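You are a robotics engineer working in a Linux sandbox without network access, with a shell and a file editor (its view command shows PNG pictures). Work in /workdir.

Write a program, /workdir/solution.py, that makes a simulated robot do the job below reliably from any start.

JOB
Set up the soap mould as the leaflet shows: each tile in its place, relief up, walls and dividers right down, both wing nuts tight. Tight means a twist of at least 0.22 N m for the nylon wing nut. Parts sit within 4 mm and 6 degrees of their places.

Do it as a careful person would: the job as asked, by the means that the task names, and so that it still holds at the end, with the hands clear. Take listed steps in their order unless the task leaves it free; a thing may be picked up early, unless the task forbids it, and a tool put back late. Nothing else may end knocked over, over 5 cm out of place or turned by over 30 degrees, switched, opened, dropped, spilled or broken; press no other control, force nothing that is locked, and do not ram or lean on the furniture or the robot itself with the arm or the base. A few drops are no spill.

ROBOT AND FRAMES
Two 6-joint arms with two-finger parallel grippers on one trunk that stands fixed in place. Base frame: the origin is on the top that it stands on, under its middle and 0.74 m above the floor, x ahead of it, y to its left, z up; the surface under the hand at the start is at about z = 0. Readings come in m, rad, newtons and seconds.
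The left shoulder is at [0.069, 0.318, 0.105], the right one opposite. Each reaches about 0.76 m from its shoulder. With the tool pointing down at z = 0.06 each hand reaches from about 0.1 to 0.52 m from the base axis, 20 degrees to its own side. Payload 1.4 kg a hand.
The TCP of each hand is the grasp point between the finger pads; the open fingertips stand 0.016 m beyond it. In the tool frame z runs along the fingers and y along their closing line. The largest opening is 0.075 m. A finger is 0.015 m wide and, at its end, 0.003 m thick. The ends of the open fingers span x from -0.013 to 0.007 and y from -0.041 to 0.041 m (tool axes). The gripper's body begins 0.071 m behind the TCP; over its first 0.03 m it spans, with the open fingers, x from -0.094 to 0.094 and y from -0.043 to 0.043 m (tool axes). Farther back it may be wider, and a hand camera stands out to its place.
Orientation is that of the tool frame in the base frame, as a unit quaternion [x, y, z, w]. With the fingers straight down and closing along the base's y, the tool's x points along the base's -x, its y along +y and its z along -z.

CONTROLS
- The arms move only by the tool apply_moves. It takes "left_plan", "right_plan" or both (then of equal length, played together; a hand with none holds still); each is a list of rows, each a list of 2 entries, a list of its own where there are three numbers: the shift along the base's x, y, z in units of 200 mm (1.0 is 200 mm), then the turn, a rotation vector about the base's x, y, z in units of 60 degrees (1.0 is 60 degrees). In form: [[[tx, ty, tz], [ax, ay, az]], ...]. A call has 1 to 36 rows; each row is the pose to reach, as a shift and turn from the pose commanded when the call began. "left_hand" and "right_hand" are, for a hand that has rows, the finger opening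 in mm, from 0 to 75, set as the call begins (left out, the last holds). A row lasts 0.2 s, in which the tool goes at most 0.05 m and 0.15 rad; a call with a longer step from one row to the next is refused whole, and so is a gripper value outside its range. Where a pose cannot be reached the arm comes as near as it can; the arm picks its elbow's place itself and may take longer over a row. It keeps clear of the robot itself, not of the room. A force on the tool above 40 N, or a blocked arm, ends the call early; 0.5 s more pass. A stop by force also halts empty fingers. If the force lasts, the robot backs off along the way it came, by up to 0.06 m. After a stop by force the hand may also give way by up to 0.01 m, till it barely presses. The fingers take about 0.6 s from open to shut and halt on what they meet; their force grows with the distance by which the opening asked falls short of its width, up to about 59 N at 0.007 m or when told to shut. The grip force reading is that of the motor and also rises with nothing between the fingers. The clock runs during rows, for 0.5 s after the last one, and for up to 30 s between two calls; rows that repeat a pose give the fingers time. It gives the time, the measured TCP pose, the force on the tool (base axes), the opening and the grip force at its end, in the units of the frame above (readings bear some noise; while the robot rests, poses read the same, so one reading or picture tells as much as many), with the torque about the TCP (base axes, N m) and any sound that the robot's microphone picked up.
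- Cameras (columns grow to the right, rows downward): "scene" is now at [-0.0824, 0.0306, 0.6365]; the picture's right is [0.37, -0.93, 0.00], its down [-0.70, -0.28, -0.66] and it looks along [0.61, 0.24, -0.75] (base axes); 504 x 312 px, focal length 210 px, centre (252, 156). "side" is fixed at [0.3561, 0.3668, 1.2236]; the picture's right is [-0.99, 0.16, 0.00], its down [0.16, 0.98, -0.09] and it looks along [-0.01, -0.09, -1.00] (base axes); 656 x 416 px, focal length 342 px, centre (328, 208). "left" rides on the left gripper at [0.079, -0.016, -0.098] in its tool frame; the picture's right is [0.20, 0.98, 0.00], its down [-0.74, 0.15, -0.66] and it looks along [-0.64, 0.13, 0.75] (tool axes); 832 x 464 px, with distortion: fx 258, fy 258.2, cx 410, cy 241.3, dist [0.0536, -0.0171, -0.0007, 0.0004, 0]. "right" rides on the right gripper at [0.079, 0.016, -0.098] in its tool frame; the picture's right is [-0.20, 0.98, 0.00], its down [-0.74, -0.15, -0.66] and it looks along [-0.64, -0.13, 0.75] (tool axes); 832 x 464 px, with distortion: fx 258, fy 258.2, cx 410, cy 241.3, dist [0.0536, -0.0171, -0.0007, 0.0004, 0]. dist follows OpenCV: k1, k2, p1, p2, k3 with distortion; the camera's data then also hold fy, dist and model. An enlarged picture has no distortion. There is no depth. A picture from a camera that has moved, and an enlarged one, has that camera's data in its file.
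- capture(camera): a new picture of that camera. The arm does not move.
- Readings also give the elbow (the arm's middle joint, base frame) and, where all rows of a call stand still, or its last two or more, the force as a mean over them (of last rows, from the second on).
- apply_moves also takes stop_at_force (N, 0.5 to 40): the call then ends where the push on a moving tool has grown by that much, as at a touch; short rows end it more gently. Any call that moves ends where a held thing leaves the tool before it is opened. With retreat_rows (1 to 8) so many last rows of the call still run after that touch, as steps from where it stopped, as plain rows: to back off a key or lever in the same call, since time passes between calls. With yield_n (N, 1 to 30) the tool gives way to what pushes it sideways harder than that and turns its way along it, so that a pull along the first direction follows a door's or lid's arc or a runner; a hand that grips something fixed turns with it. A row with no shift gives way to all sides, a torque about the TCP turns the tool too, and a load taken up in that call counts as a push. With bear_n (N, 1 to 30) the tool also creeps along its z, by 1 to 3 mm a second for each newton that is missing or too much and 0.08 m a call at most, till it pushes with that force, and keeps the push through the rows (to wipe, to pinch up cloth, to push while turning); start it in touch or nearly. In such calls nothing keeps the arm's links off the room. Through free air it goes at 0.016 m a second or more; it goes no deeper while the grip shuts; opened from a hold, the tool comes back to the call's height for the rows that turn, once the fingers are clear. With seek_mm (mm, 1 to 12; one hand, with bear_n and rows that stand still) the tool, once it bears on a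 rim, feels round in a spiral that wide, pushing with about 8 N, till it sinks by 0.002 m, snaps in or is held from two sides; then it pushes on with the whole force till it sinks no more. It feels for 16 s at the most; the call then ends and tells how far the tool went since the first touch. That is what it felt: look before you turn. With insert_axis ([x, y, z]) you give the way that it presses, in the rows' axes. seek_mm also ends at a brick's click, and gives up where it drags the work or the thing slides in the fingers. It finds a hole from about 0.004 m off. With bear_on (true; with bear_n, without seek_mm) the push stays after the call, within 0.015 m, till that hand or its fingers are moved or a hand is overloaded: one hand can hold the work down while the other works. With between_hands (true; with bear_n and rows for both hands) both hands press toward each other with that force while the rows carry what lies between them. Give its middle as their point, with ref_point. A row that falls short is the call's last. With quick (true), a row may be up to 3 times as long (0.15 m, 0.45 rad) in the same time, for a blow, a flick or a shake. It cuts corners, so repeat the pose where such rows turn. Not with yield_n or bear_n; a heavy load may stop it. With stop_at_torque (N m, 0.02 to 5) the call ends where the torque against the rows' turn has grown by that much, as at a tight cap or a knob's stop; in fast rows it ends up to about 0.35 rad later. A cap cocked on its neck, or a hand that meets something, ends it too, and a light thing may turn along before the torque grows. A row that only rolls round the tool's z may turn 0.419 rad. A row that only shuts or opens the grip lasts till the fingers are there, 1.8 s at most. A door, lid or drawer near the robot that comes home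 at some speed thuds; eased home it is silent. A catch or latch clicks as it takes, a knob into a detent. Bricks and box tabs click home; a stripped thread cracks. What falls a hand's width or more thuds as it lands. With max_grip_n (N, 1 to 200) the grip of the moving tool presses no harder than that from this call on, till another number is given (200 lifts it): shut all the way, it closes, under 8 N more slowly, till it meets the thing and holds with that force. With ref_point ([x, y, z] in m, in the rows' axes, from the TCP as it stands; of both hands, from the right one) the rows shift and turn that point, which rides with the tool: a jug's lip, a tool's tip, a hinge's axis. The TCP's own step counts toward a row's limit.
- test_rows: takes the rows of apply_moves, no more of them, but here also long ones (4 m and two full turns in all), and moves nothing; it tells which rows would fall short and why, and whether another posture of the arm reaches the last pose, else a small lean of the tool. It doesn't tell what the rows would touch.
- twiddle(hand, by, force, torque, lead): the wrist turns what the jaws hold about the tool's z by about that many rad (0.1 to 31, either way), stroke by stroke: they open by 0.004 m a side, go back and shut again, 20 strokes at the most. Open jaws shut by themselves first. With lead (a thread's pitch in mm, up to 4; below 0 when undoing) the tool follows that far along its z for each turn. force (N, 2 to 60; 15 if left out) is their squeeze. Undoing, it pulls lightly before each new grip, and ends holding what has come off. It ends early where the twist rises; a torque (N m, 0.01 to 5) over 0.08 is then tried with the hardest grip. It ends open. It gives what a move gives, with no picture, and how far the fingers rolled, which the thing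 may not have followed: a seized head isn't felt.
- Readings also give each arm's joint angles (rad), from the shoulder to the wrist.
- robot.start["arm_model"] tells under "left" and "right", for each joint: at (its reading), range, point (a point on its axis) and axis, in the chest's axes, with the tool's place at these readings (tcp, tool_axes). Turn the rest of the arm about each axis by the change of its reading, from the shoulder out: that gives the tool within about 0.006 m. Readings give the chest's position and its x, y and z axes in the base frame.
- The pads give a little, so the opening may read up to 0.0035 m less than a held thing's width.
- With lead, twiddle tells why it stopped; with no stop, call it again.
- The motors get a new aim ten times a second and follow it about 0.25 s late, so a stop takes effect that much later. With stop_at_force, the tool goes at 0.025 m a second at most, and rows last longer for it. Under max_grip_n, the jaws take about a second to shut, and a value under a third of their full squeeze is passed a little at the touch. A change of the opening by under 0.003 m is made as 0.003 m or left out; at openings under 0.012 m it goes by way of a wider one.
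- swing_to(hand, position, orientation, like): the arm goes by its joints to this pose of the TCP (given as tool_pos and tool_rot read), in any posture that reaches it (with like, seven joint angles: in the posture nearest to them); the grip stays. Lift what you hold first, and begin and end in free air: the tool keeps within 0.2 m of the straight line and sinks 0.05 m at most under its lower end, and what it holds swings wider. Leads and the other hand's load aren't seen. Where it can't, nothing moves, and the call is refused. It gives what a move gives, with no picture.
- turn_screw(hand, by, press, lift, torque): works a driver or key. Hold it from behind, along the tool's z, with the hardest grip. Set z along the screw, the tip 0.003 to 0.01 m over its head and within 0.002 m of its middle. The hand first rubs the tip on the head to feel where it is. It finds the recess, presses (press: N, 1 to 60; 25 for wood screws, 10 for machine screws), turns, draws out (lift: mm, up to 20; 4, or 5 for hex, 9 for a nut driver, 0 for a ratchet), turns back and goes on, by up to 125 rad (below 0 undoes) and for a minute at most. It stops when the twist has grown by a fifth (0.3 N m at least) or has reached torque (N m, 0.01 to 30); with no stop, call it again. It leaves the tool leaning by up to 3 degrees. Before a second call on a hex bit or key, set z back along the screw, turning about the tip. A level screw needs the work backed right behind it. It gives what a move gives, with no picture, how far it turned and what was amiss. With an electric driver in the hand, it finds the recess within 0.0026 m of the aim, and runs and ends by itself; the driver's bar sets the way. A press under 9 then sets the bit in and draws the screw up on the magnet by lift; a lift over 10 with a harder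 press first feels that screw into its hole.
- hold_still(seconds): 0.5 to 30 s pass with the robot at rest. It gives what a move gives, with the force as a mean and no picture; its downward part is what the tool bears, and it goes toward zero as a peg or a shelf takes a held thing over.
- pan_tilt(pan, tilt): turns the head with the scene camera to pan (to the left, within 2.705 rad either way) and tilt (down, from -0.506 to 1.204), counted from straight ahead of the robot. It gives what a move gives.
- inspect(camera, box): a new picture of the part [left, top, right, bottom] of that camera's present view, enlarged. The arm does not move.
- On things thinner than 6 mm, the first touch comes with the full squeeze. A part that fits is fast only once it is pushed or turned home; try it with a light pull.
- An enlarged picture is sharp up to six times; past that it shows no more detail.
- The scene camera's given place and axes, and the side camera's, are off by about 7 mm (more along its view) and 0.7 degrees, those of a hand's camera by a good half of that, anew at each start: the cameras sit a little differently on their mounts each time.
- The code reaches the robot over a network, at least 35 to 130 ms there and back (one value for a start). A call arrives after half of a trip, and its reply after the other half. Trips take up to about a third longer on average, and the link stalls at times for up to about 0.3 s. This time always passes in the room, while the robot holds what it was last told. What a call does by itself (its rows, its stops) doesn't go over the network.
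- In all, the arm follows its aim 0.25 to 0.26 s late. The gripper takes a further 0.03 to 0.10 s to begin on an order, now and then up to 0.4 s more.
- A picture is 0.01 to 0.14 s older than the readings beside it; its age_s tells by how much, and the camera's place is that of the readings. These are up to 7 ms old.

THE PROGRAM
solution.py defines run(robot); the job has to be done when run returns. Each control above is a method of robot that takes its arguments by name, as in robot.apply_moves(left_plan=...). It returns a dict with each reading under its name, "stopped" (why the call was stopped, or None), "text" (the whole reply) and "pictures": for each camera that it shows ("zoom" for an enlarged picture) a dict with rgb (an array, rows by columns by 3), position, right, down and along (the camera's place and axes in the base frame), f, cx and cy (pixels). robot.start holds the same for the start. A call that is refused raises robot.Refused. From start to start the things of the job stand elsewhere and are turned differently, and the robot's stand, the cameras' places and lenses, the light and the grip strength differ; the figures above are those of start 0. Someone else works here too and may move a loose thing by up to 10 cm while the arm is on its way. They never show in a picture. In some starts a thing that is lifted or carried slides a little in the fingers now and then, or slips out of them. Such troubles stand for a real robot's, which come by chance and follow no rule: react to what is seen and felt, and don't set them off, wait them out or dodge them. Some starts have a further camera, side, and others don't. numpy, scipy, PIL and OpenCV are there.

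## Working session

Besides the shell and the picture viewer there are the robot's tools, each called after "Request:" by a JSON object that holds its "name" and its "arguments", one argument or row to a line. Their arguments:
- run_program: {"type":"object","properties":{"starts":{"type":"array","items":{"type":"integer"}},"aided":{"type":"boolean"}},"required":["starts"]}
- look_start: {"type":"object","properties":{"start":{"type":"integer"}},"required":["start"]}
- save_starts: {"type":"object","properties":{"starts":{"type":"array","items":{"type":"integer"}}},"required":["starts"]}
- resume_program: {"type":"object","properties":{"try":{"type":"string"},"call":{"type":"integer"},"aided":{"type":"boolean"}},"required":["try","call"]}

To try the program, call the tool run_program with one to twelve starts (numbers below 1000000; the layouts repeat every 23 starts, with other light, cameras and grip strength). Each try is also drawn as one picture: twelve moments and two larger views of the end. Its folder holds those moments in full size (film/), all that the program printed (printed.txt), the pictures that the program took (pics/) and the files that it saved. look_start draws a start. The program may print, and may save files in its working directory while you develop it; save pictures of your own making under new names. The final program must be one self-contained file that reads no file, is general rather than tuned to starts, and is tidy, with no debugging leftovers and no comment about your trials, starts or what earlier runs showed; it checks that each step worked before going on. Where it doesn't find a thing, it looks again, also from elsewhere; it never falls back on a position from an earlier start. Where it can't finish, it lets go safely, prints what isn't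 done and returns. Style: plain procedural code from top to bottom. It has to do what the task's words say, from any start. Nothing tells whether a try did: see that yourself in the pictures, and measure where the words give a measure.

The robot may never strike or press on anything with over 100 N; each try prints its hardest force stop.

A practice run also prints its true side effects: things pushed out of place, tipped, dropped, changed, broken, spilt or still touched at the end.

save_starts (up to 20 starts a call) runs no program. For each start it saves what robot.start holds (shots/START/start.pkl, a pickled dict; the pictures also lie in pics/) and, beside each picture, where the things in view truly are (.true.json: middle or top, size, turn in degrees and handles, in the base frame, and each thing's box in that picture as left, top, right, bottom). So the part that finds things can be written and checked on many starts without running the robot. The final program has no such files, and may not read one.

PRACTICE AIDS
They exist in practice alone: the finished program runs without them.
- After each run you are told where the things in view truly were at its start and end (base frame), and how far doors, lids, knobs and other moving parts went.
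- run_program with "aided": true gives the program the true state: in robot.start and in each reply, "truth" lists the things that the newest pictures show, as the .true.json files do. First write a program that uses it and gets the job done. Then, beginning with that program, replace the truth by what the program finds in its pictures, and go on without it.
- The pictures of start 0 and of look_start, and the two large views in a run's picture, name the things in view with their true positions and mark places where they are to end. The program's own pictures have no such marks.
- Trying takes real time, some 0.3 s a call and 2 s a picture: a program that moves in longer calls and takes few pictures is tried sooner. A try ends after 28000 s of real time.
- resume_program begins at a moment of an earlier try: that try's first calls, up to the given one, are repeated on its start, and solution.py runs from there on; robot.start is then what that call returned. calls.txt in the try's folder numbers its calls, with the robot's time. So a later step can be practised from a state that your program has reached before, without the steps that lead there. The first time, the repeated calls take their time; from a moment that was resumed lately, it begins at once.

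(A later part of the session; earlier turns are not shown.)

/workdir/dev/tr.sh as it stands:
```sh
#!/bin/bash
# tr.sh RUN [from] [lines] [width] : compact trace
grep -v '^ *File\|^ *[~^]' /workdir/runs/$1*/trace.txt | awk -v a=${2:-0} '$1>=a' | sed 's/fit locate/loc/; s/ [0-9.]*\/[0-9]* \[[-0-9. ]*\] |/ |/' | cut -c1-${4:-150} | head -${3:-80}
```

```bash
cd /workdir; cat src/8_handling* src/9_nuts*
```

```text
# ---------------------------------------------------------------- taking and placing

def yaw_spread(kind, mm):
    return np.degrees(mm / 1000 / norm(SHAPES[kind]["box"][1, :2]))


def sight(job, arm, name):
    """Fits a part that is about to be taken, and where the hand truly is, to a picture from that hand."""
    kind = job["kind"][name]
    view = look(job, arm, outline(job, name, margin=0.012))
    scene, before = scene_now(job)
    frame, roll = pose(rz(heading(before[name])), before[name][:3, 3]), 12 if lies_flat(kind, before[name]) else 0.3
    for mm in (3, 1.5, 8):
        if job["held"]:
            poses = search([view], scene, before, [name], {name}, mm, 0.7 * mm)
            lying = prior(name, None, poses[name], 4, 3)
        else:
            poses = search([view], scene, before, [name], {name}, (mm, mm, 1), (0.3, roll, yaw_spread(kind, mm * 0.7)), frame)
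            poses[name] = right_way_round([view], scene, poses, name, kind)
            rise = apply(before[name], middle(kind))[2] - apply(poses[name], middle(kind))[2]
            lying = belief(job, name, dict(poses, **{name: shift(0, 0, rise) @ poses[name]}))
        result = fit([view], scene, poses, [belief(job, arm, poses), lying], {name})
        if shows(job, result, name) > (0.45 if kind in job["failed"] else 0.6):
            return adopt(job, result, [name], arm)
    if not job["held"]:
        job["doubted"].add(name)
    raise Setback(f"the {kind} is not where it was seen")


def grip(job, name, grasp):
    """Brings the open fingers around a part that has just been sighted, and shuts them on it."""
    kind, arm, T = job["kind"][name], grasp["arm"], job["poses"][name]
    target = as_gripped(kind, T) @ grasp["tool"]
    if lies_flat(kind, T) or outline(job, name)[:, 2].max() < 0.008:
        line_up(job, arm, shift(0, 0, 0.008) @ target, target[None, :3, 3], 0.001)
        lower(job, arm, shift(0, 0, -0.004) @ target)
    else:
        near = target @ shift(0, 0, -0.02)
        line_up(job, arm, near, near[None, :3, 3], 0.0012, target[:3, 2])
        reach(job, arm, target, step=0.006, stop_at_force=18)
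        for _ in range(2):
            error = offset(target, tool(job, arm))[:3]
            if max(abs(error[2]), abs(error @ target[:3, 2])) > 0.0015:
                reach(job, arm, target, step=0.006, stop_at_force=18)
    if norm(offset(target, tool(job, arm))[:3]) > 0.005:
        raise Setback(f"the fingers do not get around the {kind}")
    set_jaws(job, arm, 0)
    width, rough = opening(job, arm), grasp["index"] is None
    if width < 0.001 or not (rough or -0.005 < width - grasp["width"] < 0.002):
        raise Setback(f"the fingers shut to {width * 1000:.1f} mm on the {kind}")
    slip = offset(inv(tool(job, arm)) @ target, np.eye(4)) * [1, 0, 1, 0, 1, 0]
    in_hand = inv(tool(job, arm)) @ T if rough else nudged(np.eye(4), slip) @ inv(grasp["tool"])
    job["held"] = dict(grasp, name=name, in_hand=in_hand, checked=False, setbacks=0, **{"least opening": max(width - 0.008, width / 3) * (0.15 if rough else 1)})


def pick(job, plan):
    """Takes the part and lifts it. Gives False if it lies so differently that a new plan is needed."""
    name, grasp = plan["name"], plan["grasp"]
    kind, arm, planned = job["kind"][name], grasp["arm"], job["poses"][name]
    target = as_gripped(kind, planned) @ grasp["tool"]
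    travel_to(job, arm, target @ BACK_OFF, jaws_for(arm, target, grasp["width"], obstacles(job, [name])))
    sight(job, arm, name)
    if apart(kind, planned, job["poses"][name]) > 0.008:
        return False
    job["doubted"].add(name)
    grip(job, name, grasp)
    job["doubted"].remove(name)
    lift = 0.03
    if on_mould(job, name):
        lift = np.clip(STUD_TOP / 1000 - outline(job, name)[:, 2].min(), lift, ENTRY[kind] + 0.01 + lift * (kind in TILES + ("nut",)))
    stopped = glide(job, arm, [shift(0, 0, lift) @ tool(job, arm)], step=0.01)
    if stopped:
        raise Setback(f"lifting the {kind} was stopped: {stopped}")
    return True


def on_mould(job, name):
    """Whether some of a part lies over the mould's base."""
    points = apply(inv(job["poses"]["base"]) @ job["poses"][name], SHAPES[job["kind"][name]]["points"])
    return (np.abs(points[:, :2]) < SHAPES["base"]["box"][1, :2] - 0.003).all(1).any()


def hand_over(job, plan):
    """Holds the part out, has the other hand take it, and lets go."""
    name, given, grasp = plan["name"], job["held"], plan["next grasp"]
    giver, taker, back = given["arm"], grasp["arm"], shift(0, 0, -HAND_OVER_BACK)
    travel_to(job, giver, plan["goal"] @ inv(given["in_hand"]))
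    travel_to(job, taker, job["poses"][name] @ grasp["tool"] @ back, grasp["width"] + HAND_OVER_GAP)
    sight(job, taker, name)
    grip(job, name, grasp)
    set_jaws(job, giver, given["width"] + HAND_OVER_GAP)
    glide(job, giver, [aim(job, giver) @ back], step=0.008)
    rest(job, giver)


def locate(job, arm, name, goal):
    """Fits the hand, the mould and a part that is held or has just been put down to pictures from the hand and the head."""
    held = job["held"] is not None
    scene, before = scene_now(job)
    points = np.vstack([outline(job, name, goal, 0.012), outline(job, name, before[name])])
    face(job, np.vstack([outline(job, "base"), points]))
    along = (points - goal[:3, 3]) @ goal[:3, 0]
    groups = [points[along < 0], points[along > 0]] if np.ptp(along) > 0.2 else [points]
    views = [look(job, arm, points)] + [look(job, "head", group) for group in groups]
    if job["kind"][name] == "nut":
        views.append(look(job, arm, outline(job, "base")))
    scene, before = scene_now(job)
    bodies = [other for other in mould(job) if other != name] + [name]
    priors = [belief(job, body, before) for body in [arm, "head"] + bodies]
    for spread in (0, 1, 3, 6):
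        poses = before
        if spread:
            poses = search(views[:1], scene, poses, [arm] + [name] * held, set(bodies[:-1]), 1.5 * spread, 0.2 * spread, frame=goal)
            poses = search(views, scene, poses, [name], {name}, np.multiply(spread, (2, 0.3, 2) if held else 1.5),
                           np.multiply(spread, (0.5, 2.5, 0.5) if held else 1.5), frame=poses[arm] if held else None)
        result = fit(views, scene, poses, priors, set(bodies))
        if min(shows(job, result, name), total_share(result, bodies[:-1])) > (0.55 if spread else 0.7):
            adopt(job, result, bodies, arm)
            return
    raise Setback(f"the {job['kind'][name]} or the mould is not where it should be")


def placed_of(job, kind):
    return [job["poses"][name] for name in job["placed"] if job["kind"][name] == kind]


def aimed(job, goal, kind):
    """The pose on the base for a part that goes to goal, allowing for how the grooves and slots that take it truly stand."""
    if kind not in DIVIDERS:
        return goal
    to_goal = inv(goal)
    if kind == "long divider":
        ends = np.array([apply(to_goal @ T, (-0.0125, 0, 0.04)) for T in placed_of(job, "block")])
        along = np.clip(np.mean([(to_goal @ T)[0, 3] for T in placed_of(job, "wall")]) - ends[:, 0].mean(), -0.0005, 0.0005) + ends[:, 0].mean()
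    else:
        def nearest(T, y):
            return min(apply(to_goal @ T, [(k * GROOVE_X / 1000, y, 0.04) for k in (-1, 1)]), key=lambda p: abs(p[1]))
        slot = nearest(placed_of(job, "long divider")[0], 0)
        ends, along = np.array([nearest(T, -0.0045) for T in placed_of(job, "wall")] + [slot]), slot[0]
    slope, across = np.polyfit(ends[:, 0], ends[:, 1], 1)
    return goal @ pose(rz(slope), (along, across, 0))


def scrub(job, arm, kind, size):
    """Rubs the held part to and fro, along and across itself, while it bears lightly on what it has caught on."""
    centre, t = aim(job, arm), np.arange(1, 37) / 36
    axes, half = (centre @ job["held"]["in_hand"])[:3, :3], SHAPES[kind]["box"][1, :2]
    long, short = axes[:, half.argmax()], axes[:, half.argmin()]
    waves = size * np.minimum(4 * np.minimum(t, 1 - t), 1)[:, None] * np.sin(2 * np.pi * np.outer(t, (3, 4, 2.5)))
    rows = [nudged(centre, np.r_[a * long + b * short, 0, 0, 0.5 * c / max(half.max(), 0.08)]) for a, b, c in waves]
    play(job, arm, joints_for(job, arm, np.array(rows))[0])


def let_go(job):
    """Opens the fingers and draws them back along their length."""
    held = job["held"]
    name, arm = held["name"], held["arm"]
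    T = tool(job, arm)
    job["poses"][name], job["held"] = T @ held["in_hand"], None
    job["doubted"].add(name)
    set_jaws(job, arm, jaws_for(arm, T, held["width"], obstacles(job, [name])))
    glide(job, arm, [aim(job, arm) @ BACK_OFF], step=0.008)


def misfit(kind, T, goal):
    """How far a part's corners lie beside, and above, where they would be at the goal."""
    corners = corners_of(SHAPES[kind]["box"])
    gap = apply(T, corners) - apply(nearest_alike(kind, goal, T), corners)
    return norm(gap[:, :2]).max(), gap[:, 2].max()


def next_stop(kind, top):
    """The height at which to look whether the part has got past the next edge."""
    ahead = [height for height in CATCHES[kind] if top > height - 0.0045]
    return max(min(ahead[0], top) - 0.006, 0) if ahead and kind != "wall" else 0


def work_in(job, arm, name, on_base):
    """Brings the held part from over its seat right down into it, edge by edge, and tries again where it catches."""
    kind, rng = job["kind"][name], np.random.default_rng(job["setbacks"])
    stop, trim, misses, unsure = None, None, 0, True
    while misses < 10:
        if unsure:
            locate(job, arm, name, job["poses"]["base"] @ on_base)
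            job["held"]["checked"] = True
        goal = aimed(job, job["poses"]["base"] @ on_base, kind)
        target, T = goal @ inv(job["held"]["in_hand"]), tool(job, arm) @ job["held"]["in_hand"]
        top = misfit(kind, T, goal)[1]
        beside = stop is not None and norm(offset(T, goal)[:2]) > (0.003 if kind == "nut" else 0.006)
        caught = beside or (stop is not None and top > stop + 0.004)
        if stop == 0 and not caught:
            return
        misses += caught
        if caught and misses % 2 and not beside:
            scrub(job, arm, kind, 0.003 if kind == "nut" else 0.006)
        else:
            if caught or stop is None:
                lift = 0.008 + beside * max(ENTRY[kind] - top, 0)
                top = ENTRY[kind] + 0.004 if beside else top
                over = shift(0, 0, min(top + 0.002, ENTRY[kind]) + 0.004)
                target = pose(p=np.r_[rng.normal(size=2) * 0.0006 * (misses > 2), 0]) @ target
                if caught:
                    glide(job, arm, [nudged(shift(0, 0, lift) @ tool(job, arm), trim)], step=0.006)
                bore_first = kind in ("block", "cleat", "nut") and top > ENTRY[kind] - 0.004
                feet = apply(over @ goal, corners_of(SHAPES[kind]["box"] * [1, 1, 0]) * (not bore_first))
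                line_up(job, arm, over @ target, feet, 0.0005 if kind in DIVIDERS + ("nut",) else 0.0008, trim=trim)
                trim = lag(job, arm)
            stop = next_stop(kind, top)
        above = lower(job, arm, shift(0, 0, stop - 0.002 * (stop == 0)) @ target, press=2.5 if kind == "nut" else 4)
        unsure = above > 0.003 + 0.002 * (stop == 0) or kind in DIVIDERS + ("wall", "nut")
    raise Setback(f"the {kind} does not go in")


def push_outward(job, arm, out):
    """Eases a wall off the floor and sets it down against the base's rim, to leave room for the end blocks. Says whether it is down."""
    seated = tool(job, arm)
    eased = nudged(shift(0, 0, 0.003) @ seated, job["hanging"]["lag"])
    glide(job, arm, [eased, pose(p=0.005 * out) @ eased], step=0.003)
    return lower(job, arm, pose(p=0.001 * out - [0, 0, 0.001]) @ seated) < 0.0035


def put_in(job, plan):
    name, arm, seat = plan["name"], plan["grasp"]["arm"], plan["seat"]
    kind, on_base = job["kind"][name], inv(job["poses"]["base"]) @ plan["goal"]
    travel_to(job, arm, shift(0, 0, ENTRY[kind] + 0.018) @ plan["goal"] @ inv(job["held"]["in_hand"]))
    work_in(job, arm, name, on_base)
    if kind == "wall" and not push_outward(job, arm, job["poses"]["base"][:3, :3] @ seat[:3, 1]):
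        work_in(job, arm, name, on_base)
    ease_off(job, arm)
    let_go(job)
    job["placed"][name], job["poses"][name] = seat, job["poses"]["base"] @ on_base
    if kind != "nut":
        locate(job, arm, name, job["poses"][name])
        if not sits_in(job, name, seat):
            raise Setback(f"the {kind} is not right down in its place")
    job["doubted"].remove(name)
    job["failed"].pop(kind, None)


def sits_in(job, name, seat, slack=0.0):
    kind, T = job["kind"][name], inv(job["poses"]["base"]) @ job["poses"][name]
    if kind == "nut":
        return norm(offset(T, seat)[:2]) < 0.005 and T[2, 2] > 0.9 and abs(T[2, 3] - seat[2, 3]) < 0.01
    beside, above = misfit(kind, T, seat)
    return beside < 0.0035 + slack and above < 0.0025 + slack


def put_down(job, plan):
    """Stands the held part on the bench, to take it again in another way."""
    name, arm = plan["name"], plan["grasp"]["arm"]
    target = plan["goal"] @ inv(job["held"]["in_hand"])
    travel_to(job, arm, shift(0, 0, 0.025) @ target)
    line_up(job, arm, shift(0, 0, 0.012) @ target, target[None, :3, 3], 0.002)
    lower(job, arm, shift(0, 0, -0.002) @ target, press=2.5)
    ease_off(job, arm)
    let_go(job)
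    job["poses"][name] = levelled(job["kind"][name], job["poses"][name])[0]
    if "rough" not in plan:
        job["doubted"].remove(name)

# ---------------------------------------------------------------- screwing a nut down

# Half open, the fingers straddle the nut's hub and push both wings round; wide open, they clear the wings.
STRADDLE, CLEAR_OF_WINGS = 0.019, 0.062
STROKE, WING_LAG, RAISED, PRESSED = np.radians(200), 0.56, 0.009, 0.003
TIGHT = 0.36


def stroke_poses(stroke, yaws):
    R = stroke["lean"] @ rz(yaws) @ DOWN
    return pose(R, stroke["centre"] - R @ [-0.002, -0.001, 0.016])


def plan_stroke(job, name):
    """The arm, its lean and its first heading for a stroke to the right about the nut's stud."""
    around, yaws, options = obstacles(job, [name]), np.arange(72) * np.pi / 36, []
    centre = apply(job["poses"]["base"], np.r_[job["placed"][name][:2, 3], (CLEAT_TOP + 6.5) / 1000])
    for arm in ARMS:
        for lean in [np.zeros(3)] + [rz(way * np.pi / 4) @ [size, 0, 0] for size in (0.07, 0.14, 0.2) for way in range(8)]:
            stroke = {"arm": arm, "centre": centre, "lean": rot(lean), "trim": np.zeros(6), "idle": [0.08], "snug": False}
            tools = stroke_poses(stroke, yaws)
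            q, margin = joints_for(job, arm, tools)
            room = clearance(shift(0, 0, RAISED) @ tools, hand_balls(arm, CLEAR_OF_WINGS), around)
            margin = np.minimum(margin, 20 * np.minimum(room, room_for_arm(job, arm, q, around)))
            worst = np.min([np.roll(margin, k) for k in range(round(STROKE / yaws[1]) + 1)], 0)
            options.append((min(worst.max(), 0.14) - 0.25 * norm(lean), dict(stroke, first=yaws[worst.argmax()])))
    merit, stroke = max(options, key=lambda option: option[0])
    if merit < -0.03:
        raise Setback("no hand has room to turn the wing nut")
    return stroke


def stroke_yaw(job, stroke):
    """The hand's present heading, counted on from the middle of the stroke."""
    middle_yaw = stroke["first"] - STROKE / 2
    return middle_yaw + heading(rz(-middle_yaw) @ stroke["lean"].T @ aim(job, stroke["arm"])[:3, :3] @ DOWN)


def sweep(job, stroke, yaw, jaws=None, lift=0.0, **options):
    """Turns the hand about the stud to a heading, once the jaws are as asked."""
    arm, start = stroke["arm"], stroke_yaw(job, stroke)
    yaws = np.linspace(start, yaw, int(abs(yaw - start) / 0.13) + 2)
    path = list(joints_for(job, arm, pose(p=stroke["trim"][:3] + [0, 0, lift]) @ stroke_poses(stroke, yaws))[0])
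    return play(job, arm, path[:1] * (0 if jaws is None else 4) + path[1:], jaws, **options)


def on_stud(job, seat, height, yaw):
    """The pose of a nut on the stud of a seat, so high over the cleat."""
    return pose(rz(yaw), apply(job["poses"]["base"], np.r_[seat[:2, 3], CLEAT_TOP / 1000 + height]))


def read_nut(job, arm, name):
    """Fits where the hand is, and how far the nut has turned and sunk on its stud. Gives its height over the cleat."""
    view = look(job, arm, outline(job, name, margin=0.02))
    scene, before = scene_now(job)
    others = [other for other in mould(job) if other != name]
    priors = [prior(arm, None, before[arm], 3, 0.5)] + [belief(job, other, before) for other in others[1:]]
    for spread in (0, 3, 8):
        poses = search([view], scene, before, [arm], set(others), spread, spread / 10, before[name]) if spread else before
        result, tries = fit([view], scene, poses, priors, set(others)), []
        for turn, height in [(turn, height) for turn in (0, 0.8, -0.8, 1.6) for height in (0.0015, 0.005)]:
            if not tries or turn == 0 or max(tries)[0] < 0.8:
                poses = dict(result["poses"], **{name: on_stud(job, job["placed"][name], height, heading(before[name]) + turn)})
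                poses = search([view], scene, poses, [name], {name}, (0.3, 0.3, 1.2), (0.5, 0.5, 15))
                alone = fit([view], scene, poses, [belief(job, name, poses)], {name}, (4, 3), 3.0)
                tries.append((shows(job, alone, name), len(tries), alone))
        if min(max(tries)[0], total_share(result, others)) > 0.6:
            adopt(job, max(tries)[2], others + [name], arm)
            return (inv(job["poses"]["base"]) @ job["poses"][name])[2, 3] - CLEAT_TOP / 1000
    raise Setback("the wing nut is not seen on its stud")


def turn_nut(job, stroke, snug):
    """Takes the nut round to the stroke's end, in small steps once it is snug. Gives True as soon as it is tight."""
    arm, last, jaws = stroke["arm"], stroke["first"] - STROKE, STRADDLE
    for _ in range(40):
        if snug:
            stopped = sweep(job, stroke, max(stroke_yaw(job, stroke) - 0.13 * (jaws is None), last), jaws, -PRESSED)
        else:
            stopped = sweep(job, stroke, last, jaws, -PRESSED, stop_at_torque=0.2)
        torque, jaws = job["now"][arm + "_wrist_torque"][2], None
        twist = torque - np.median(stroke["idle"])
        if norm(offset(aim(job, arm), tool(job, arm))[:2] - stroke["trim"][:2]) > 0.013:
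            raise Setback("the fingers have slid off the wing nut")
        if twist > TIGHT and (job["now"][arm + "_finger_force"] > 6 or twist > TIGHT + 0.2):
            return True
        if stroke_yaw(job, stroke) < last + 0.02:
            break
        snug |= "torque" in (stopped or "")
    stroke["snug"] = twist > 0.13
    stroke["idle"] += [torque] * (not stroke["snug"])
    return False


def screw_down(job, name):
    """Turns a nut that sits on its stud, stroke by stroke, till it is tight on the cleat."""
    stroke = plan_stroke(job, name)
    arm, first = stroke["arm"], stroke["first"]
    travel_to(job, arm, shift(0, 0, 0.03) @ stroke_poses(stroke, first), CLEAR_OF_WINGS)
    job["doubted"].add(name)
    height = read_nut(job, arm, name)
    job["doubted"].remove(name)
    stroke["trim"] = lag(job, arm)
    for n in range(24):
        behind = (heading(job["poses"][name]) - first) % np.pi
        start = first if behind < 0.6 else first + behind - np.pi
        sweep(job, stroke, start, lift=RAISED if n else 0.03)
        line_up(job, arm, stroke_poses(stroke, start), stroke["centre"][None], 0.0015, trim=stroke["trim"] if n else None)
        stroke["trim"] = lag(job, arm)
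        tight = turn_nut(job, stroke, stroke["snug"] or height < 0.0013)
        job["poses"][name] = pose(rz(heading(tool(job, arm)) + WING_LAG), job["poses"][name][:3, 3])
        set_jaws(job, arm, CLEAR_OF_WINGS)
        if tight:
            height = min(height, read_nut(job, arm, name))
            if height < 0.0025:
                job["tight"].add(name)
                break
            sweep(job, stroke, first, STRADDLE)
            set_jaws(job, arm, CLEAR_OF_WINGS)
        sweep(job, stroke, first, lift=RAISED)
        height = read_nut(job, arm, name)
    move_by(job, arm, z=0.04)
    if name not in job["tight"]:
        raise Setback("the wing nut does not go down to the cleat")
```

```bash
cd /workdir; cat src/9z_job*; cat dev/trace.py
```

```text
# ---------------------------------------------------------------- the job

def begin(robot):
    """All that the program knows, as one dict; at first only what the start's readings tell."""
    start = robot.start
    job = {"robot": robot, "now": dict(start), "first pan": start["head pan, tilt"][0],
           "lens": dict(start["pictures"], head=start["pictures"]["scene"]), "head": camera_pose(start["pictures"]["scene"]),
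           "bench colour": {}, "walls": [], "clutter": np.ones(np.ceil(np.diff(BENCH, axis=0)[0] / CELL).astype(int), np.float32),
           "adrift": set(ARMS), "out": set(ARMS), "calibrated": False,
           "kind": {"base": "base", "rack": "rack"}, "poses": {}, "last seen": {}, "held": None, "placed": {}, "tight": set(),
           "doubted": set(), "failed": {}, "setbacks": 0}
    job["command"] = {arm: joints(job, arm) for arm in ARMS}
    job["nominal mount"] = dict({arm: inv(read_pose(job, arm)) @ camera_pose(job["lens"][arm]) for arm in ARMS}, head=np.eye(4))
    for kind, _ in sum(STEPS, []):
        job["kind"][f"{kind} {sum(other == kind for other in job['kind'].values()) + 1}"] = kind
    return job


def parts(job):
    return [name for name, kind in job["kind"].items() if kind in ENTRY]


def prepare(job):
    """Finds the parts and what stands around them, and calibrates the robot on them."""
    job.update(stand=dict.fromkeys(ARMS + ["head"], np.eye(4)), mount=dict(job["nominal mount"]), poses={},
               calibration=dict.fromkeys(ARMS, np.zeros(6)), joint_error=dict.fromkeys(ARMS, np.zeros(6)))
    views = [wide_view(job, vantage) for vantage in VANTAGES]
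    for names in (["base"], parts(job)):
        survey(job, names, views)
        if "base" not in job["poses"]:
            raise Setback("the mould's base is not to be seen")
        add_rack(job)
        adjust(job, views)
        map_clutter(job, views)
    calibrate(job, views)


def add_rack(job):
    """The rack stands under the dividers: the long one in one row of slots, the short ones in the other."""
    long, short = ([T for name, T in job["poses"].items() if job["kind"][name] == kind] for kind in DIVIDERS)
    if long and short:
        side = np.sign((inv(long[0]) @ short[0])[1, 3])
        job["poses"]["rack"] = pose(rz(heading(long[0])), apply(long[0], (0, 0.024 * side, 0)) * [1, 1, 0])


def empty(job, seats):
    return [(kind, seat) for kind, seat in seats if not any(seat is taken for taken in job["placed"].values())]


def open_seats(job):
    """The seats that are still empty in the first step that is not done."""
    return next((empty(job, step) for step in STEPS if empty(job, step)), [])


def loose_nuts(job):
    return [name for name in job["placed"] if job["kind"][name] == "nut" and name not in job["tight"]]


def next_move(job):
    """Brings one part to its seat, or a stage nearer to it. A part that lies astray on the mould goes first."""
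    if loose_nuts(job) and not job["held"]:
        return screw_down(job, loose_nuts(job)[0])
    seats, loose = open_seats(job), [name for name in parts(job) if name in job["poses"] and name not in job["placed"]]
    astray = [name for name in loose if on_mould(job, name)]
    due = [name for name in loose if job["kind"][name] in dict(seats)]
    plan = plan_move(job, [job["held"]["name"]] if job["held"] else astray or due, seats)
    if plan is None:
        raise Setback("no way is found to take the next part")
    try:
        if job["held"] or pick(job, plan):
            (put_in if "seat" in plan else hand_over if "next grasp" in plan else put_down)(job, plan)
    except Setback:
        job["failed"].setdefault(job["kind"][plan["name"]], []).append(plan["grasp"])
        raise


def get_clear(job, arm):
    """Lifts what the hand holds over the mould, or else lets go of whatever is between its fingers and draws back."""
    held = job["held"]
    if holds(job, arm):
        lowest = outline(job, held["name"])[:, 2].min()
        if lowest < 0.1 and glide(job, arm, [shift(0, 0, 0.105 - lowest) @ tool(job, arm)], step=0.008):
            let_go(job)
    elif held or tool(job, arm)[2, 3] < 0.125:
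        glide(job, arm, [tool(job, arm)] * 2, jaws=opening(job, arm) + 0.012 * (job["now"][arm + "_finger_force"] > 3))
        glide(job, arm, [aim(job, arm) @ shift(0, 0, -0.05 if held else -0.03)], step=0.008)


def find_mould(job, views):
    """Finds the base again, with all that is on it."""
    names, scene, before = mould(job), bench_scene(job), poses_with(job, views)
    for mm in (0, 5, 25, 60):
        poses = search(views, scene, before, names, set(names), (mm, mm, 0), (0, 0, mm / 4)) if mm else before
        result = fit(views, scene, poses, [belief(job, name, poses) for name in names], set(names), (6, 4, 3), 3.0)
        if total_share(result, names) > 0.6:
            return adopt(job, result, names)
    raise Setback("the mould is not to be seen")


def out_of_place(job, views, names):
    """Those of the named parts that do not show where they should in the views."""
    poses = poses_with(job, views)
    result = fit(views, bench_scene(job), poses, [prior(name, None, poses[name], 0.7, 0.3) for name in job["poses"]], set(names), (4, 3), 3.0)
    return [name for name in names if result["count"][name] > 40 and shows(job, result, name) < 0.5]


def take_stock(job):
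    """Gets the hands out of the way, and finds anew the mould and each part that is not where it was."""
    for arm in sorted(job["out"], key=lambda arm: holds(job, arm)):
        get_clear(job, arm)
    views = [wide_view(job, vantage) for vantage in VANTAGES[:2]]
    job["last seen"].update(job["poses"])
    for name in job["doubted"]:
        job["poses"].pop(name, None)
        job["placed"].pop(name, None)
    find_mould(job, views)
    loose = [name for name in parts(job) if name not in job["placed"] and not (job["held"] and job["held"]["name"] == name)]
    lost = [name for name in loose if name not in job["poses"]] + out_of_place(job, views, [name for name in loose if name in job["poses"]])
    merits = survey(job, lost, views)
    spotted = {name: job["poses"].pop(name) for name in lost if name in job["poses"]}
    for name in sorted(lost, key=merits.get, reverse=True):
        guesses = [poses[name] for poses in (spotted, job["last seen"]) if name in poses]
        if job["kind"][name] == "nut" and placed_of(job, "cleat"):
            guesses += [on_stud(job, seat, 0.004, yaw) for _, seat in empty(job, STEPS[-1]) for yaw in np.arange(4) * np.pi / 4]
        track_down(job, name, views, guesses)
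    exposed = [name for name in job["placed"] if job["kind"][name] in TILES + ("wall",) and not placed_of(job, "long divider")]
    for name in out_of_place(job, views, exposed) if exposed else []:
        seat = job["placed"].pop(name)
        if not track_down(job, name, views, [job["last seen"][name]]) or sits_in(job, name, seat, 0.0015):
            job["placed"][name], job["poses"][name] = seat, job["last seen"][name]
    for name in [name for name in lost if name in job["poses"]]:
        for kind, seat in empty(job, sum(STEPS, [])):
            if kind == job["kind"][name] and sits_in(job, name, seat):
                job["placed"][name] = seat
    job["doubted"].clear()


def work(job):
    """Goes through the leaflet's steps, and takes stock after each setback. Ends when all is done or nothing comes of many tries."""
    tries, done, unsure = 0, 0, False
    while (open_seats(job) or loose_nuts(job) or unsure) and tries < 14:
        try:
            if not job["calibrated"]:
                prepare(job)
            elif unsure or job["doubted"]:
                take_stock(job)
            unsure = False
            if open_seats(job) or loose_nuts(job):
                next_move(job)
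        except Setback as setback:
            print("Setback:", setback)
            job["setbacks"], unsure = job["setbacks"] + 1, True
            if job["held"]:
                job["held"]["setbacks"] += 1
        progress = len(job["placed"]) + len(job["tight"])
        tries, done = (0, progress) if progress > done else (tries + 1, done)


def finish(job):
    """Lays down what is still held, takes the hands clear, and tells what is not done."""
    try:
        if job["held"]:
            plan = plan_aside(job, job["held"]["name"], job["held"])
            if plan:
                put_down(job, plan)
        for arm in sorted(job["out"]):
            get_clear(job, arm)
            rest(job, arm)
    except Setback as setback:
        print("Setback:", setback)
    undone = [f"{name} is not in place" for name in parts(job) if name not in job["placed"]] + [f"{name} is not tight" for name in loose_nuts(job)]
    print("Not done: " + "; ".join(undone) if undone else "The mould is set up.")


def run(robot):
    job = begin(robot)
    work(job)
    finish(job)

# ================= dev only
import re, pickle, time, json, os, traceback
np.set_printoptions(precision=1, suppress=True, linewidth=220)
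LOG = open('trace.txt', 'w', buffering=1)
CALLS = [0]; SEEN = {}
class Proxy:
    def __init__(s, r): s.r = r; s.start = r.start; s.Refused = r.Refused
    def __getattr__(s, n):
        f = getattr(s.r, n)
        def g(*a, **k):
            CALLS[0] += 1
            out = f(*a, **k)
            if out.get('stopped'): log('   STOPPED', n, out['stopped'])
            if n not in ('inspect', 'capture'):
                for l in out.get('text', '').split('\n'):
                    key = re.sub(r'[-0-9.]+', '#', l)
                    if l.split(':')[0] not in s.start and 'mean force' not in l and 'joints allow' not in l and 'stopped in row' not in l and SEEN.setdefault(key, 0) < (50 if re.search('sound|heard|click|thud|crack', l) else 2):
                        SEEN[key] += 1; log('   TEXT', n, l)
            return out
        return g
def log(*a): print(re.sub(r'\[ ', '[', re.sub(r'(?<![0-9])-0\.(?![0-9])', '0.', re.sub(' +', ' ', ' '.join(map(str, (CALLS[0],) + a))))), file=LOG)
def mmdeg(d): return np.r_[d[:3] * 1e3, np.degrees(d[3:])]
def draw(view, scene, poses, wanted, spacing=3.0):
    im = np.clip(view['rgb'], 0, 255).astype(np.uint8).copy()
    e = visible_edges(view, scene, poses, set(wanted), spacing)
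    if len(e['uv']):
        e['at'], e['quality'] = edge_candidates(view, e, 3)
        gap, w, _ = edge_residuals(view, e, poses, [], 2.5)
        for p, g, ww in zip(e['uv'], gap, w):
            im[int(round(p[1])), int(round(p[0]))] = (0, 255, 255) if ww > 0.1 and abs(g) < 1.3 else (255, 0, 0)
    return im
DEPTH = [0]; LASTFIT = {}
_fit = fit
def fit(views, scene, poses, priors, wanted, *a, **k):
    r = _fit(views, scene, poses, priors, wanted, *a, **k)
    LASTFIT.update(views=views, scene=scene, r=r, wanted=wanted, priors=priors, n=LASTFIT.get('n', 0) + 1)
    return r
def show_fit(tag):
    if 'r' not in LASTFIT: return
    f = LASTFIT; r = f['r']
    ims = [draw(v, f['scene'], r['poses'], f['wanted']) for v in f['views']]
    h = max(i.shape[0] for i in ims)
    cv2.imwrite(f'fit_{CALLS[0]:04d}_{tag}.jpg', np.hstack([np.pad(i, ((0, h - i.shape[0]), (0, 0), (0, 0))) for i in ims])[..., ::-1], [1, 92])
    out = []
    for p in f['priors']:
        P = r['poses'][p['parent']] if p['parent'] else np.eye(4)
        d = mmdeg(offset(inv(P) @ r['poses'][p['body']], p['nominal']))
        if p is f['priors'][-1] or p is f['priors'][0] or np.abs(d).max() > 2:
            out.append(f"{p['body'].split(' at ')[0]} {r['share'].get(p['body'], total_share(r, f['wanted'])):.2f}/{r['count'].get(p['body'], sum(r['count'].values()))} {d}")
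    log('   fit', tag, f"x{f['n']}", ' | '.join(out)); LASTFIT.clear()
def traced(name, after=None, show=False):
    f = globals()[name]
    def g(*a, **k):
        t = time.time()
        if show: LASTFIT.clear()
        try:
            out = f(*a, **k)
        except Setback as e:
            if show: show_fit(name)
            log(name, 'SETBACK', e); raise
        if show: show_fit(name)
        if after: log(name, after(out, *a, **k))
        return out
    globals()[name] = g
def forces(job, arm): return f"F{np.array(job['now'][arm + '_force']).round().astype(int)} lag{(offset(aim(job, arm), tool(job, arm))[:3] * 1e3).round().astype(int)}"
traced('fingertips_seen', lambda o, *a: None if o is None else o * 1e3, True)
traced('landmark_view', None, True)
traced('solve_calibration', lambda o, job, c, *a: f"{c} {o} dq{np.degrees(job['calibration'][c])} stand{mmdeg(offset(job['stand'][c], np.eye(4)))} mount{mmdeg(offset(job['mount'][c], job['nominal mount'][c]))}")
traced('map_clutter', lambda o, job, *a: np.array([job['walls'][1][2][1], job['walls'][0][3][1]]) * 1e3)
traced('survey', lambda o, job, names, v: f"{len(v)} views " + ' '.join(f"{n}:{MERIT.get(n, 0):.2f}{np.round(job['poses'][n][:3, 3] * 1e3).astype(int) if n in job['poses'] else None}" for n in names))
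MERIT = {}
_spot = spot
def spot(job, v, name, *a, **k):
    o = _spot(job, v, name, *a, **k); MERIT[name] = o[0]; return o
traced('sight', None, True)
traced('locate', None, True)
traced('plan_move', lambda p, *a: p and f"{p['name']} {p['grasp']['arm']} g{p['grasp']['index']} {'seat' if 'seat' in p else 'rough' if 'rough' in p else 'hand' if 'next grasp' in p else 'bench'} cost {p['cost']:.1f} {(p['goal'][:3, 3] * 1e3).astype(int)}")
traced('line_up', lambda o, job, arm, target, *a, **k: f"{mmdeg(offset(tool(job, arm), target))} {forces(job, arm)}")
traced('scrub', lambda o, job, arm, *a: f"z {tool(job, arm)[2, 3] * 1e3:.1f} {forces(job, arm)}")
traced('lower', lambda o, job, arm, target, *a, **k: f"{mmdeg(offset(tool(job, arm), target))} z {tool(job, arm)[2, 3] * 1e3:.1f} {forces(job, arm)}")
traced('set_jaws', lambda o, job, arm, w, *a, **k: f"{arm} {w * 1e3:.1f} -> {opening(job, arm) * 1e3:.1f} {job['now'][arm + '_finger_force']} at {tool(job, arm)[:3, 3] * 1e3} {forces(job, arm)}")
traced('read_nut', lambda o, job, arm, name: f"{o * 1e3:.1f} yaw {np.degrees(heading(job['poses'][name])) % 180:.0f} rel {(np.degrees(heading(job['poses'][name]) - heading(tool(job, arm))) + 90) % 180 - 90:.0f}", True)
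traced('plan_stroke', lambda o, *a: f"{o['arm']} {np.degrees(rotvec(o['lean']))} {np.degrees(o['first']):.0f}")
traced('turn_nut', lambda o, job, st, *a: f"{o} {job['now'][st['arm'] + '_wrist_torque'][2]:.2f} idle {np.median(st['idle']):.2f} left {stroke_yaw(job, st) - st['first'] + STROKE:.2f} grip {job['now'][st['arm'] + '_finger_force']} {opening(job, st['arm']) * 1e3:.1f} off {(apply(tool(job, st['arm']), [-0.002, -0.001, 0.016]) - st['centre']) * 1e3} {forces(job, st['arm'])}")
traced('find_mould', None, True)
def rel(k, T, goal): return mmdeg(offset(min([inv(goal) @ T @ a for a in alike(k)], key=lambda A: apart(k, A, np.eye(4))), np.eye(4)))
traced('misfit', lambda o, k, T, goal: f"{k} {np.array(o) * 1e3} {rel(k, T, goal)}")
def save_state(job):
    st = {k: v for k, v in job.items() if k != 'robot'}
    st['now'] = {k: v for k, v in st['now'].items() if k != 'pictures'}
    seats = [s for step in STEPS for _, s in step]
    st['placed'] = {n: [i for i, s in enumerate(seats) if s is t][0] for n, t in job['placed'].items()}
    st['lens'] = {k: dict(v, rgb=np.zeros(v['rgb'].shape[:2] + (0,))) for k, v in job['lens'].items()}
    pickle.dump(st, open(f'state_{CALLS[0]:04d}.pkl', 'wb'))
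def load_state(path, robot):
    job = pickle.load(open(path, 'rb')); job['robot'] = robot; job.setdefault('doubted', set()); job.setdefault('tight', set())
    seats = [s for step in STEPS for _, s in step]
    job['placed'] = {n: seats[i] for n, i in job['placed'].items()}
    if 'racks' in job:
        L = [T for k, T in job['racks'] if k == 'long divider'][0]; Sh = [T for k, T in job.pop('racks') if k != 'long divider'][0]
        job['kind']['rack'] = 'rack'; job['poses']['rack'] = pose(rz(heading(L)), apply(L, (0, 0.024 * np.sign((inv(L) @ Sh)[1, 3]), 0)) * [1, 1, 0])
        job.update({'failed': {}, 'setbacks': 0, 'last seen': {}, 'bench colour': {'head': job['bench colour']}, 'doubted': set()})
    return job
import resource
_next_move, _take_stock, _prepare = next_move, take_stock, prepare
def staged(f):
    def g(job):
        if f is not _prepare: save_state(job)
        log('====', f.__name__, f"t={job['now']['time']:.0f} real={time.time() - T0:.0f} placed={len(job['placed'])} {resource.getrusage(0).ru_maxrss // 1000}MB")
        try:
            return f(job)
        except Setback as e:
            log('!!!!', e); raise
    return g
next_move, take_stock, prepare = map(staged, (next_move, take_stock, prepare))
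_route = route
def route(*a):
    o = _route(*a)
    if o[2] > 0.008: log('   route lacks', round(o[2] * 1e3), 'least', round(o[1].min() * 1e3), 'ends', (o[1][[0, -1]] * 1e3).round())
    return o
def brief(T): return None if T is None else f"{(T[:3, 3] * 1e3).astype(int)} up{T[2, :3].round(2) * 100} yaw {np.degrees(heading(T)):.0f}"
traced('out_of_place', lambda o, *a: o)
traced('push_outward', lambda o, *a: o)
_best_guess = best_guess
def best_guess(job, views, name, guesses):
    t = time.time(); o = _best_guess(job, views, name, guesses)
    log('best_guess', name, views[0]['source'], len(guesses), f"{o[0]:.2f}", brief(o[1]), f"{time.time() - t:.0f}s")
    if o[1] is not None:
        scene = bench_scene(job) + [(name, SHAPES[job['kind'][name]], np.eye(4))]
        LASTFIT.update(views=views, scene=scene, r=dict(poses=dict(poses_with(job, views), **{name: o[1]})), wanted={name}, priors=[])
        show_fit('guess_' + views[0]['source'])
    st = {k: v for k, v in job.items() if k not in ('robot', 'now', 'lens', 'placed')}
    pickle.dump((st, [dict(v, maps={}, rgb=v['rgb'].astype(np.uint8)) for v in views], name, guesses), open(f"guess_{CALLS[0]:04d}_{name[:4]}.pkl", 'wb'))
    return o
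JOB = {}; _begin = begin
def begin(robot):
    JOB['job'] = _begin(robot); return JOB['job']
_run = run
T0 = time.time()
def run(robot):
    robot = Proxy(robot)
    try:
        if RESUME and robot.start['time'] > 1:
            def gap(p):
                now = pickle.load(open('/workdir/' + p, 'rb'))['now']
                return abs(now['time'] - robot.start['time']) + 1000 * sum(norm(np.subtract(now[k], robot.start.get(k, now[k]))) for k in ('left_tool_pos', 'right_tool_pos'))
            path = min(RESUME, key=gap)
            CALLS[0] = int(path[-8:-4]); job = JOB['job'] = load_state('/workdir/' + path, robot); log('resumed', path, gap(path))
            EXPERIMENT(job) if 'EXPERIMENT' in globals() else (work(job), finish(job))
        else:
            _run(robot)
    except Exception:
        log(traceback.format_exc()[-500:]); print(traceback.format_exc()[-100:])
    if JOB: save_state(JOB['job'])
    log("end", f"real={time.time() - T0:.0f}")
```

```bash
cd /workdir; dev/tr.sh 042 0 75 190; ls runs/042_start52 | tr '\n' ' ' | cut -c1-2500
```

```text
294 resumed runs/034_start52/state_0294.pkl 1.7634413615167581
294 ==== next_move t=604 real=233 placed=7 107MB
294 plan_move wall 2 right gNone rough cost 4.5 [407 -301 7]
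297 fit sight x1 right | wall 2 0.93/413 [0. -0.1 0. 0. 0. -0.1]
300 line_up [1.2 0.1 -2.5 -0.1 -0.3 0.2] F[0 -1 0] lag[-1 1 0]
303 set_jaws right 0.0 -> 0.0 44.3 at [261.9 263.7 29.3] F[0 -2 2] lag[-3 -3 -8]
303 !!!! the fingers shut to 0.0 mm on the wall
303 ==== take_stock t=630 real=250 placed=7 169MB
316 fit find_mould x1 base | wall 1 0.41/459 [-0.1 -0.8 0.4 -0.6 -0.1 -0.9]
316 out_of_place ['long divider 1', 'short divider 1', 'short divider 2']
329 survey 4 views wall 2:0.90[333 308 7] long divider 1:0.87[328 329 5] short divider 1:0.92[251 358 5] short divider 2:0.86[385 395 5]
329 best_guess short divider 1 head 7 0.87 [238 347 28] up[-5. 0. 100.] yaw 17 0s
329 fit guess_head x24 
334 best_guess short divider 1 left 3 0.78 [247 358 12] up[-6. -4. 100.] yaw 15 0s
334 fit guess_left x5 
334 best_guess wall 2 head 5 0.87 [320 299 24] up[4. -100. 1.] yaw -161 1s
334 fit guess_head x5 
338 best_guess wall 2 left 3 0.87 [334 307 8] up[2. -100. -1.] yaw -162 1s
338 fit guess_left x5 
338 best_guess long divider 1 head 7 0.82 [314 320 27] up[-4. -4. 100.] yaw 16 1s
338 fit guess_head x7 
343 best_guess long divider 1 left 3 0.82 [331 332 6] up[-2. -8. 100.] yaw 15 1s
343 fit guess_left x5 
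343 best_guess short divider 2 head 7 0.85 [372 386 24] up[-2. -5. 100.] yaw 16 1s
343 fit guess_head x7 
347 best_guess short divider 2 left 3 0.90 [383 396 7] up[-3. -9. 100.] yaw 15 0s
347 fit guess_left x5 
347 out_of_place ['wall 1']
347 best_guess wall 1 head 4 0.73 [232 11 47] up[-6. 2. 100.] yaw -11 1s
347 fit guess_head x5 
351 best_guess wall 1 left 2 0.80 [250 14 21] up[-2. 3. 100.] yaw -13 0s
351 fit guess_left x4 
351 misfit wall [8.9 7.1] [-2.7 5.1 3.8 2.1 1.2 -1.4]
351 misfit wall [503.5 1.2] [-18.1 -426.7 -8.4 -88.2 -24.4 22.5]
351 misfit wall [385.4 0.6] [43.1 265.3 -9.1 -87.3 -22.4 24.4]
351 misfit long divider [446.6 -8.2] [-10. -391.4 -10.3 4.4 0. 27.4]
351 misfit short divider [463.3 -0.9] [-400. -113.9 -3.9 0.1 -3.9 -62.6]
351 misfit short divider [443.4 -0.9] [-400. -40.9 -3.9 0.1 -3.9 -62.6]
351 misfit short divider [502. -7.2] [-464.6 11.6 -8.8 3.6 -3.9 -62.5]
351 misfit short divider [501.9 -7.2] [-464.6 84.6 -8.8 3.6 -3.9 -62.5]
351 ==== next_move t=746 real=334 placed=6 438MB
351 plan_move wall 1 right g3 seat cost 1.1 [227 -106 18]
354 fit sight x1 right | wall 1 0.70/229 [-1.4 -0.2 -2.3 -0.9 0.5 0.5]
357 line_up [-0.7 0.7 -2.3 -0.1 0.1 0.5] F[-1 0 1] lag[-2 -2 -1]
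361 set_jaws right 0.0 -> 13.6 58.1 at [253.3 12.9 58.2] F[0 1 2] lag[-1 -1 0]
368 loc x1 right | base 0.96/587 [1.2 2.8 0. -0.2 0. 0.1] | wall 1 0.75/267 [1.3 0. 4.6 0. -0.7 0. ]
368 misfit wall [4.9 24.9] [-1.1 4.4 24.2 0.6 0.2 0.2]
371 line_up [0.4 0.3 -0.4 0.1 -0.1 -0.2] F[0 0 0] lag[-4 2 1]
372 lower [0. 2.2 3.7 0.4 0. -0.1] z 63.1 F[1 -1 4] lag[-4 -1 -2]
375 loc x1 right | wall 1 0.91/201 [-1. 0. 0.2 0. -1.7 0. ]
375 misfit wall [2.7 5.7] [-1.1 -1.5 1.8 -0.4 1.6 -0.4]
376 scrub z 61.1 F[1 -1 4] lag[-4 0 0]
377 lower [1.1 0.1 1.7 -0.1 -1.7 -0.5] z 61.2 F[-1 0 4] lag[-5 0 -2]
380 loc x1 right | wall 1 0.89/206 [1. 0.1 -0.1 -0.1 1.4 0. ]
380 misfit wall [2.7 0.4] [-1. -1.6 -0.8 -0.5 0.5 -0.4]
384 lower [0.2 0.5 1.1 0.4 -0.3 0. ] z 60.7 F[3 1 4] lag[-6 -4 0]
384 push_outward True
386 set_jaws right 32.0 -> 31.6 0.2 at [232.9 -103.3 60.7] F[-2 -1 -1] lag[0 0 1]
390 loc x1 right | wall 1 0.88/269 [-0.4 -0.9 -0.5 0.3 0.3 -0.3]
390 misfit wall [1.8 0.2] [-0.4 -0.9 -0.5 0.3 0.3 -0.3]
390 ==== next_move t=807 real=380 placed=7 438MB
390 plan_move wall 2 left g408 hand cost 5.2 [371 131 137]
393 fit sight x1 left | wall 2 0.98/306 [1.1 0. -0.4 -0.3 -1.1 -0.4]
396 line_up [0.7 0.5 -0.7 0.1 0.1 0.1] F[0 -1 1] lag[-1 1 -3]
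398 set_jaws left 0.0 -> 49.6 58.4 at [273.3 261.5 19.1] F[1 -1 3] lag[0 1 -2]
402 fit sight x1 right | wall 2 0.91/251 [1.3 -1.2 0.7 0.6 -0.8 -1.9]
405 line_up [0. 0.7 -0.4 0.1 0.2 -0.1] F[-1 -1 0] lag[0 2 3]
407 set_jaws right 0.0 -> 13.6 58.0 at [355.6 96.7 127.2] F[0 -1 1] lag[0 2 2]
408 set_jaws left 70.0 -> 69.6 0.1 at [298.1 163.4 115.5] F[0 1 -1] lag[3 -3 7]
410 ==== next_move t=856 real=417 placed=7 438MB
410 plan_move wall 2 right g2 seat cost 0.7 [253 11 17]
415 loc x1 right | wall 2 0.89/284 [-4. 0.1 4.9 -0.2 -4.2 0. ]
415 misfit wall [5.4 26.7] [-1.9 -3.5 18.4 -0.5 3.4 -0.6]
418 line_up [0. 0.3 -1.2 0. -0.1 0. ] F[1 1 -1] lag[0 0 9]
424 lower [-0.2 -0.4 1.1 0.2 -0.2 0. ] z 62.5 F[-1 -1 2] lag[1 1 -4]
calls.txt film film.png fit_0297_sight.jpg fit_0316_find_mould.jpg fit_0329_guess_head.jpg fit_0334_guess_head.jpg fit_0334_guess_left.jpg fit_0338_guess_head.jpg fit_0338_guess_left.jpg fit_0343_guess_head.jpg fit_0343_guess_left.jpg fit_0347_guess_head.jpg fit_0347_guess_left.jpg fit_0351_guess_left.jpg fit_0354_sight.jpg fit_0368_locate.jpg fit_0375_locate.jpg fit_0380_locate.jpg fit_0390_locate.jpg fit_0393_sight.jpg fit_0402_sight.jpg fit_0415_locate.jpg fit_0427_locate.jpg fit_0438_locate.jpg fit_0440_sight.jpg fit_0448_locate.jpg fit_0456_locate.jpg fit_0460_locate.jpg fit_0465_locate.jpg fit_0469_locate.jpg fit_0475_locate.jpg fit_0479_locate.jpg fit_0485_locate.jpg fit_0489_locate.jpg fit_0496_locate.jpg fit_0500_locate.jpg fit_0516_find_mould.jpg fit_0516_guess_head.jpg fit_0520_guess_left.jpg fit_0525_locate.jpg fit_0533_locate.jpg fit_0537_locate.jpg fit_0542_locate.jpg fit_0546_locate.jpg fit_0551_locate.jpg fit_0555_locate.jpg fit_0562_locate.jpg fit_0566_locate.jpg fit_0573_locate.jpg fit_0577_locate.jpg fit_0593_find_mould.jpg fit_0593_guess_head.jpg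 fit_0597_guess_left.jpg fit_0617_find_mould.jpg fit_0617_guess_head.jpg fit_0621_guess_head.jpg fit_0621_guess_right.jpg fit_0625_guess_right.jpg fit_0627_sight.jpg fit_0637_locate.jpg fit_0644_locate.jpg fit_0659_locate.jpg fit_0661_sight.jpg fit_0678_find_mould.jpg fit_0678_guess_head.jpg fit_0682_guess_right.jpg fit_0684_sight.jpg fit_0692_locate.jpg fit_0699_locate.jpg fit_0703_locate.jpg fit_0710_locate.jpg fit_0714_locate.jpg fit_0721_locate.jpg fit_0725_locate.jpg fit_0730_locate.jpg fit_0734_locate.jpg fit_0739_locate.jpg fit_0743_locate.jpg fit_0760_find_mould.jpg fit_0770_find_mould.jpg fit_0770_guess_head.jpg fit_0774_guess_left.jpg fit_0794_find_mould.jpg fit_0804_find_mould.jpg fit_0814_find_mould.jpg fit_0814_guess_head.jpg fit_0818_guess_head.jpg fit_0818_guess_right.jpg fit_0822_guess_right.jpg fit_0824_sight.jpg fit_0826_sight.jpg fit_0836_locate.jpg fit_0843_locate.jpg fit_0851_locate.jpg fit_0853_sight.jpg fit_0861_locate.jpg fit_0867_locate.jpg fit_0879_locate.jpg fit_0882_sight.jpg fit_0893_locate.jpg fit_0902_locate.jpg fit_0906_locate.jpg fit_0910_locate.jpg fit_0919_locate.jpg fit_0925_locate.jpg fit_0927_sight.jpg fit_0934_locate.jpg fit_0940_locate.jpg fit_0943_locate.jpg fit_0946_locate.jpg fit_0951_locate.jpg fit_0956_locate.jpg fit_0958_sight.jpg fit_0967_locate.jpg fit_0976_locate.jpg fit_0981_locate.jpg fit_0986_locate.jpg fit_0990_locate.jpg fit_0995_locate.jpg f
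```

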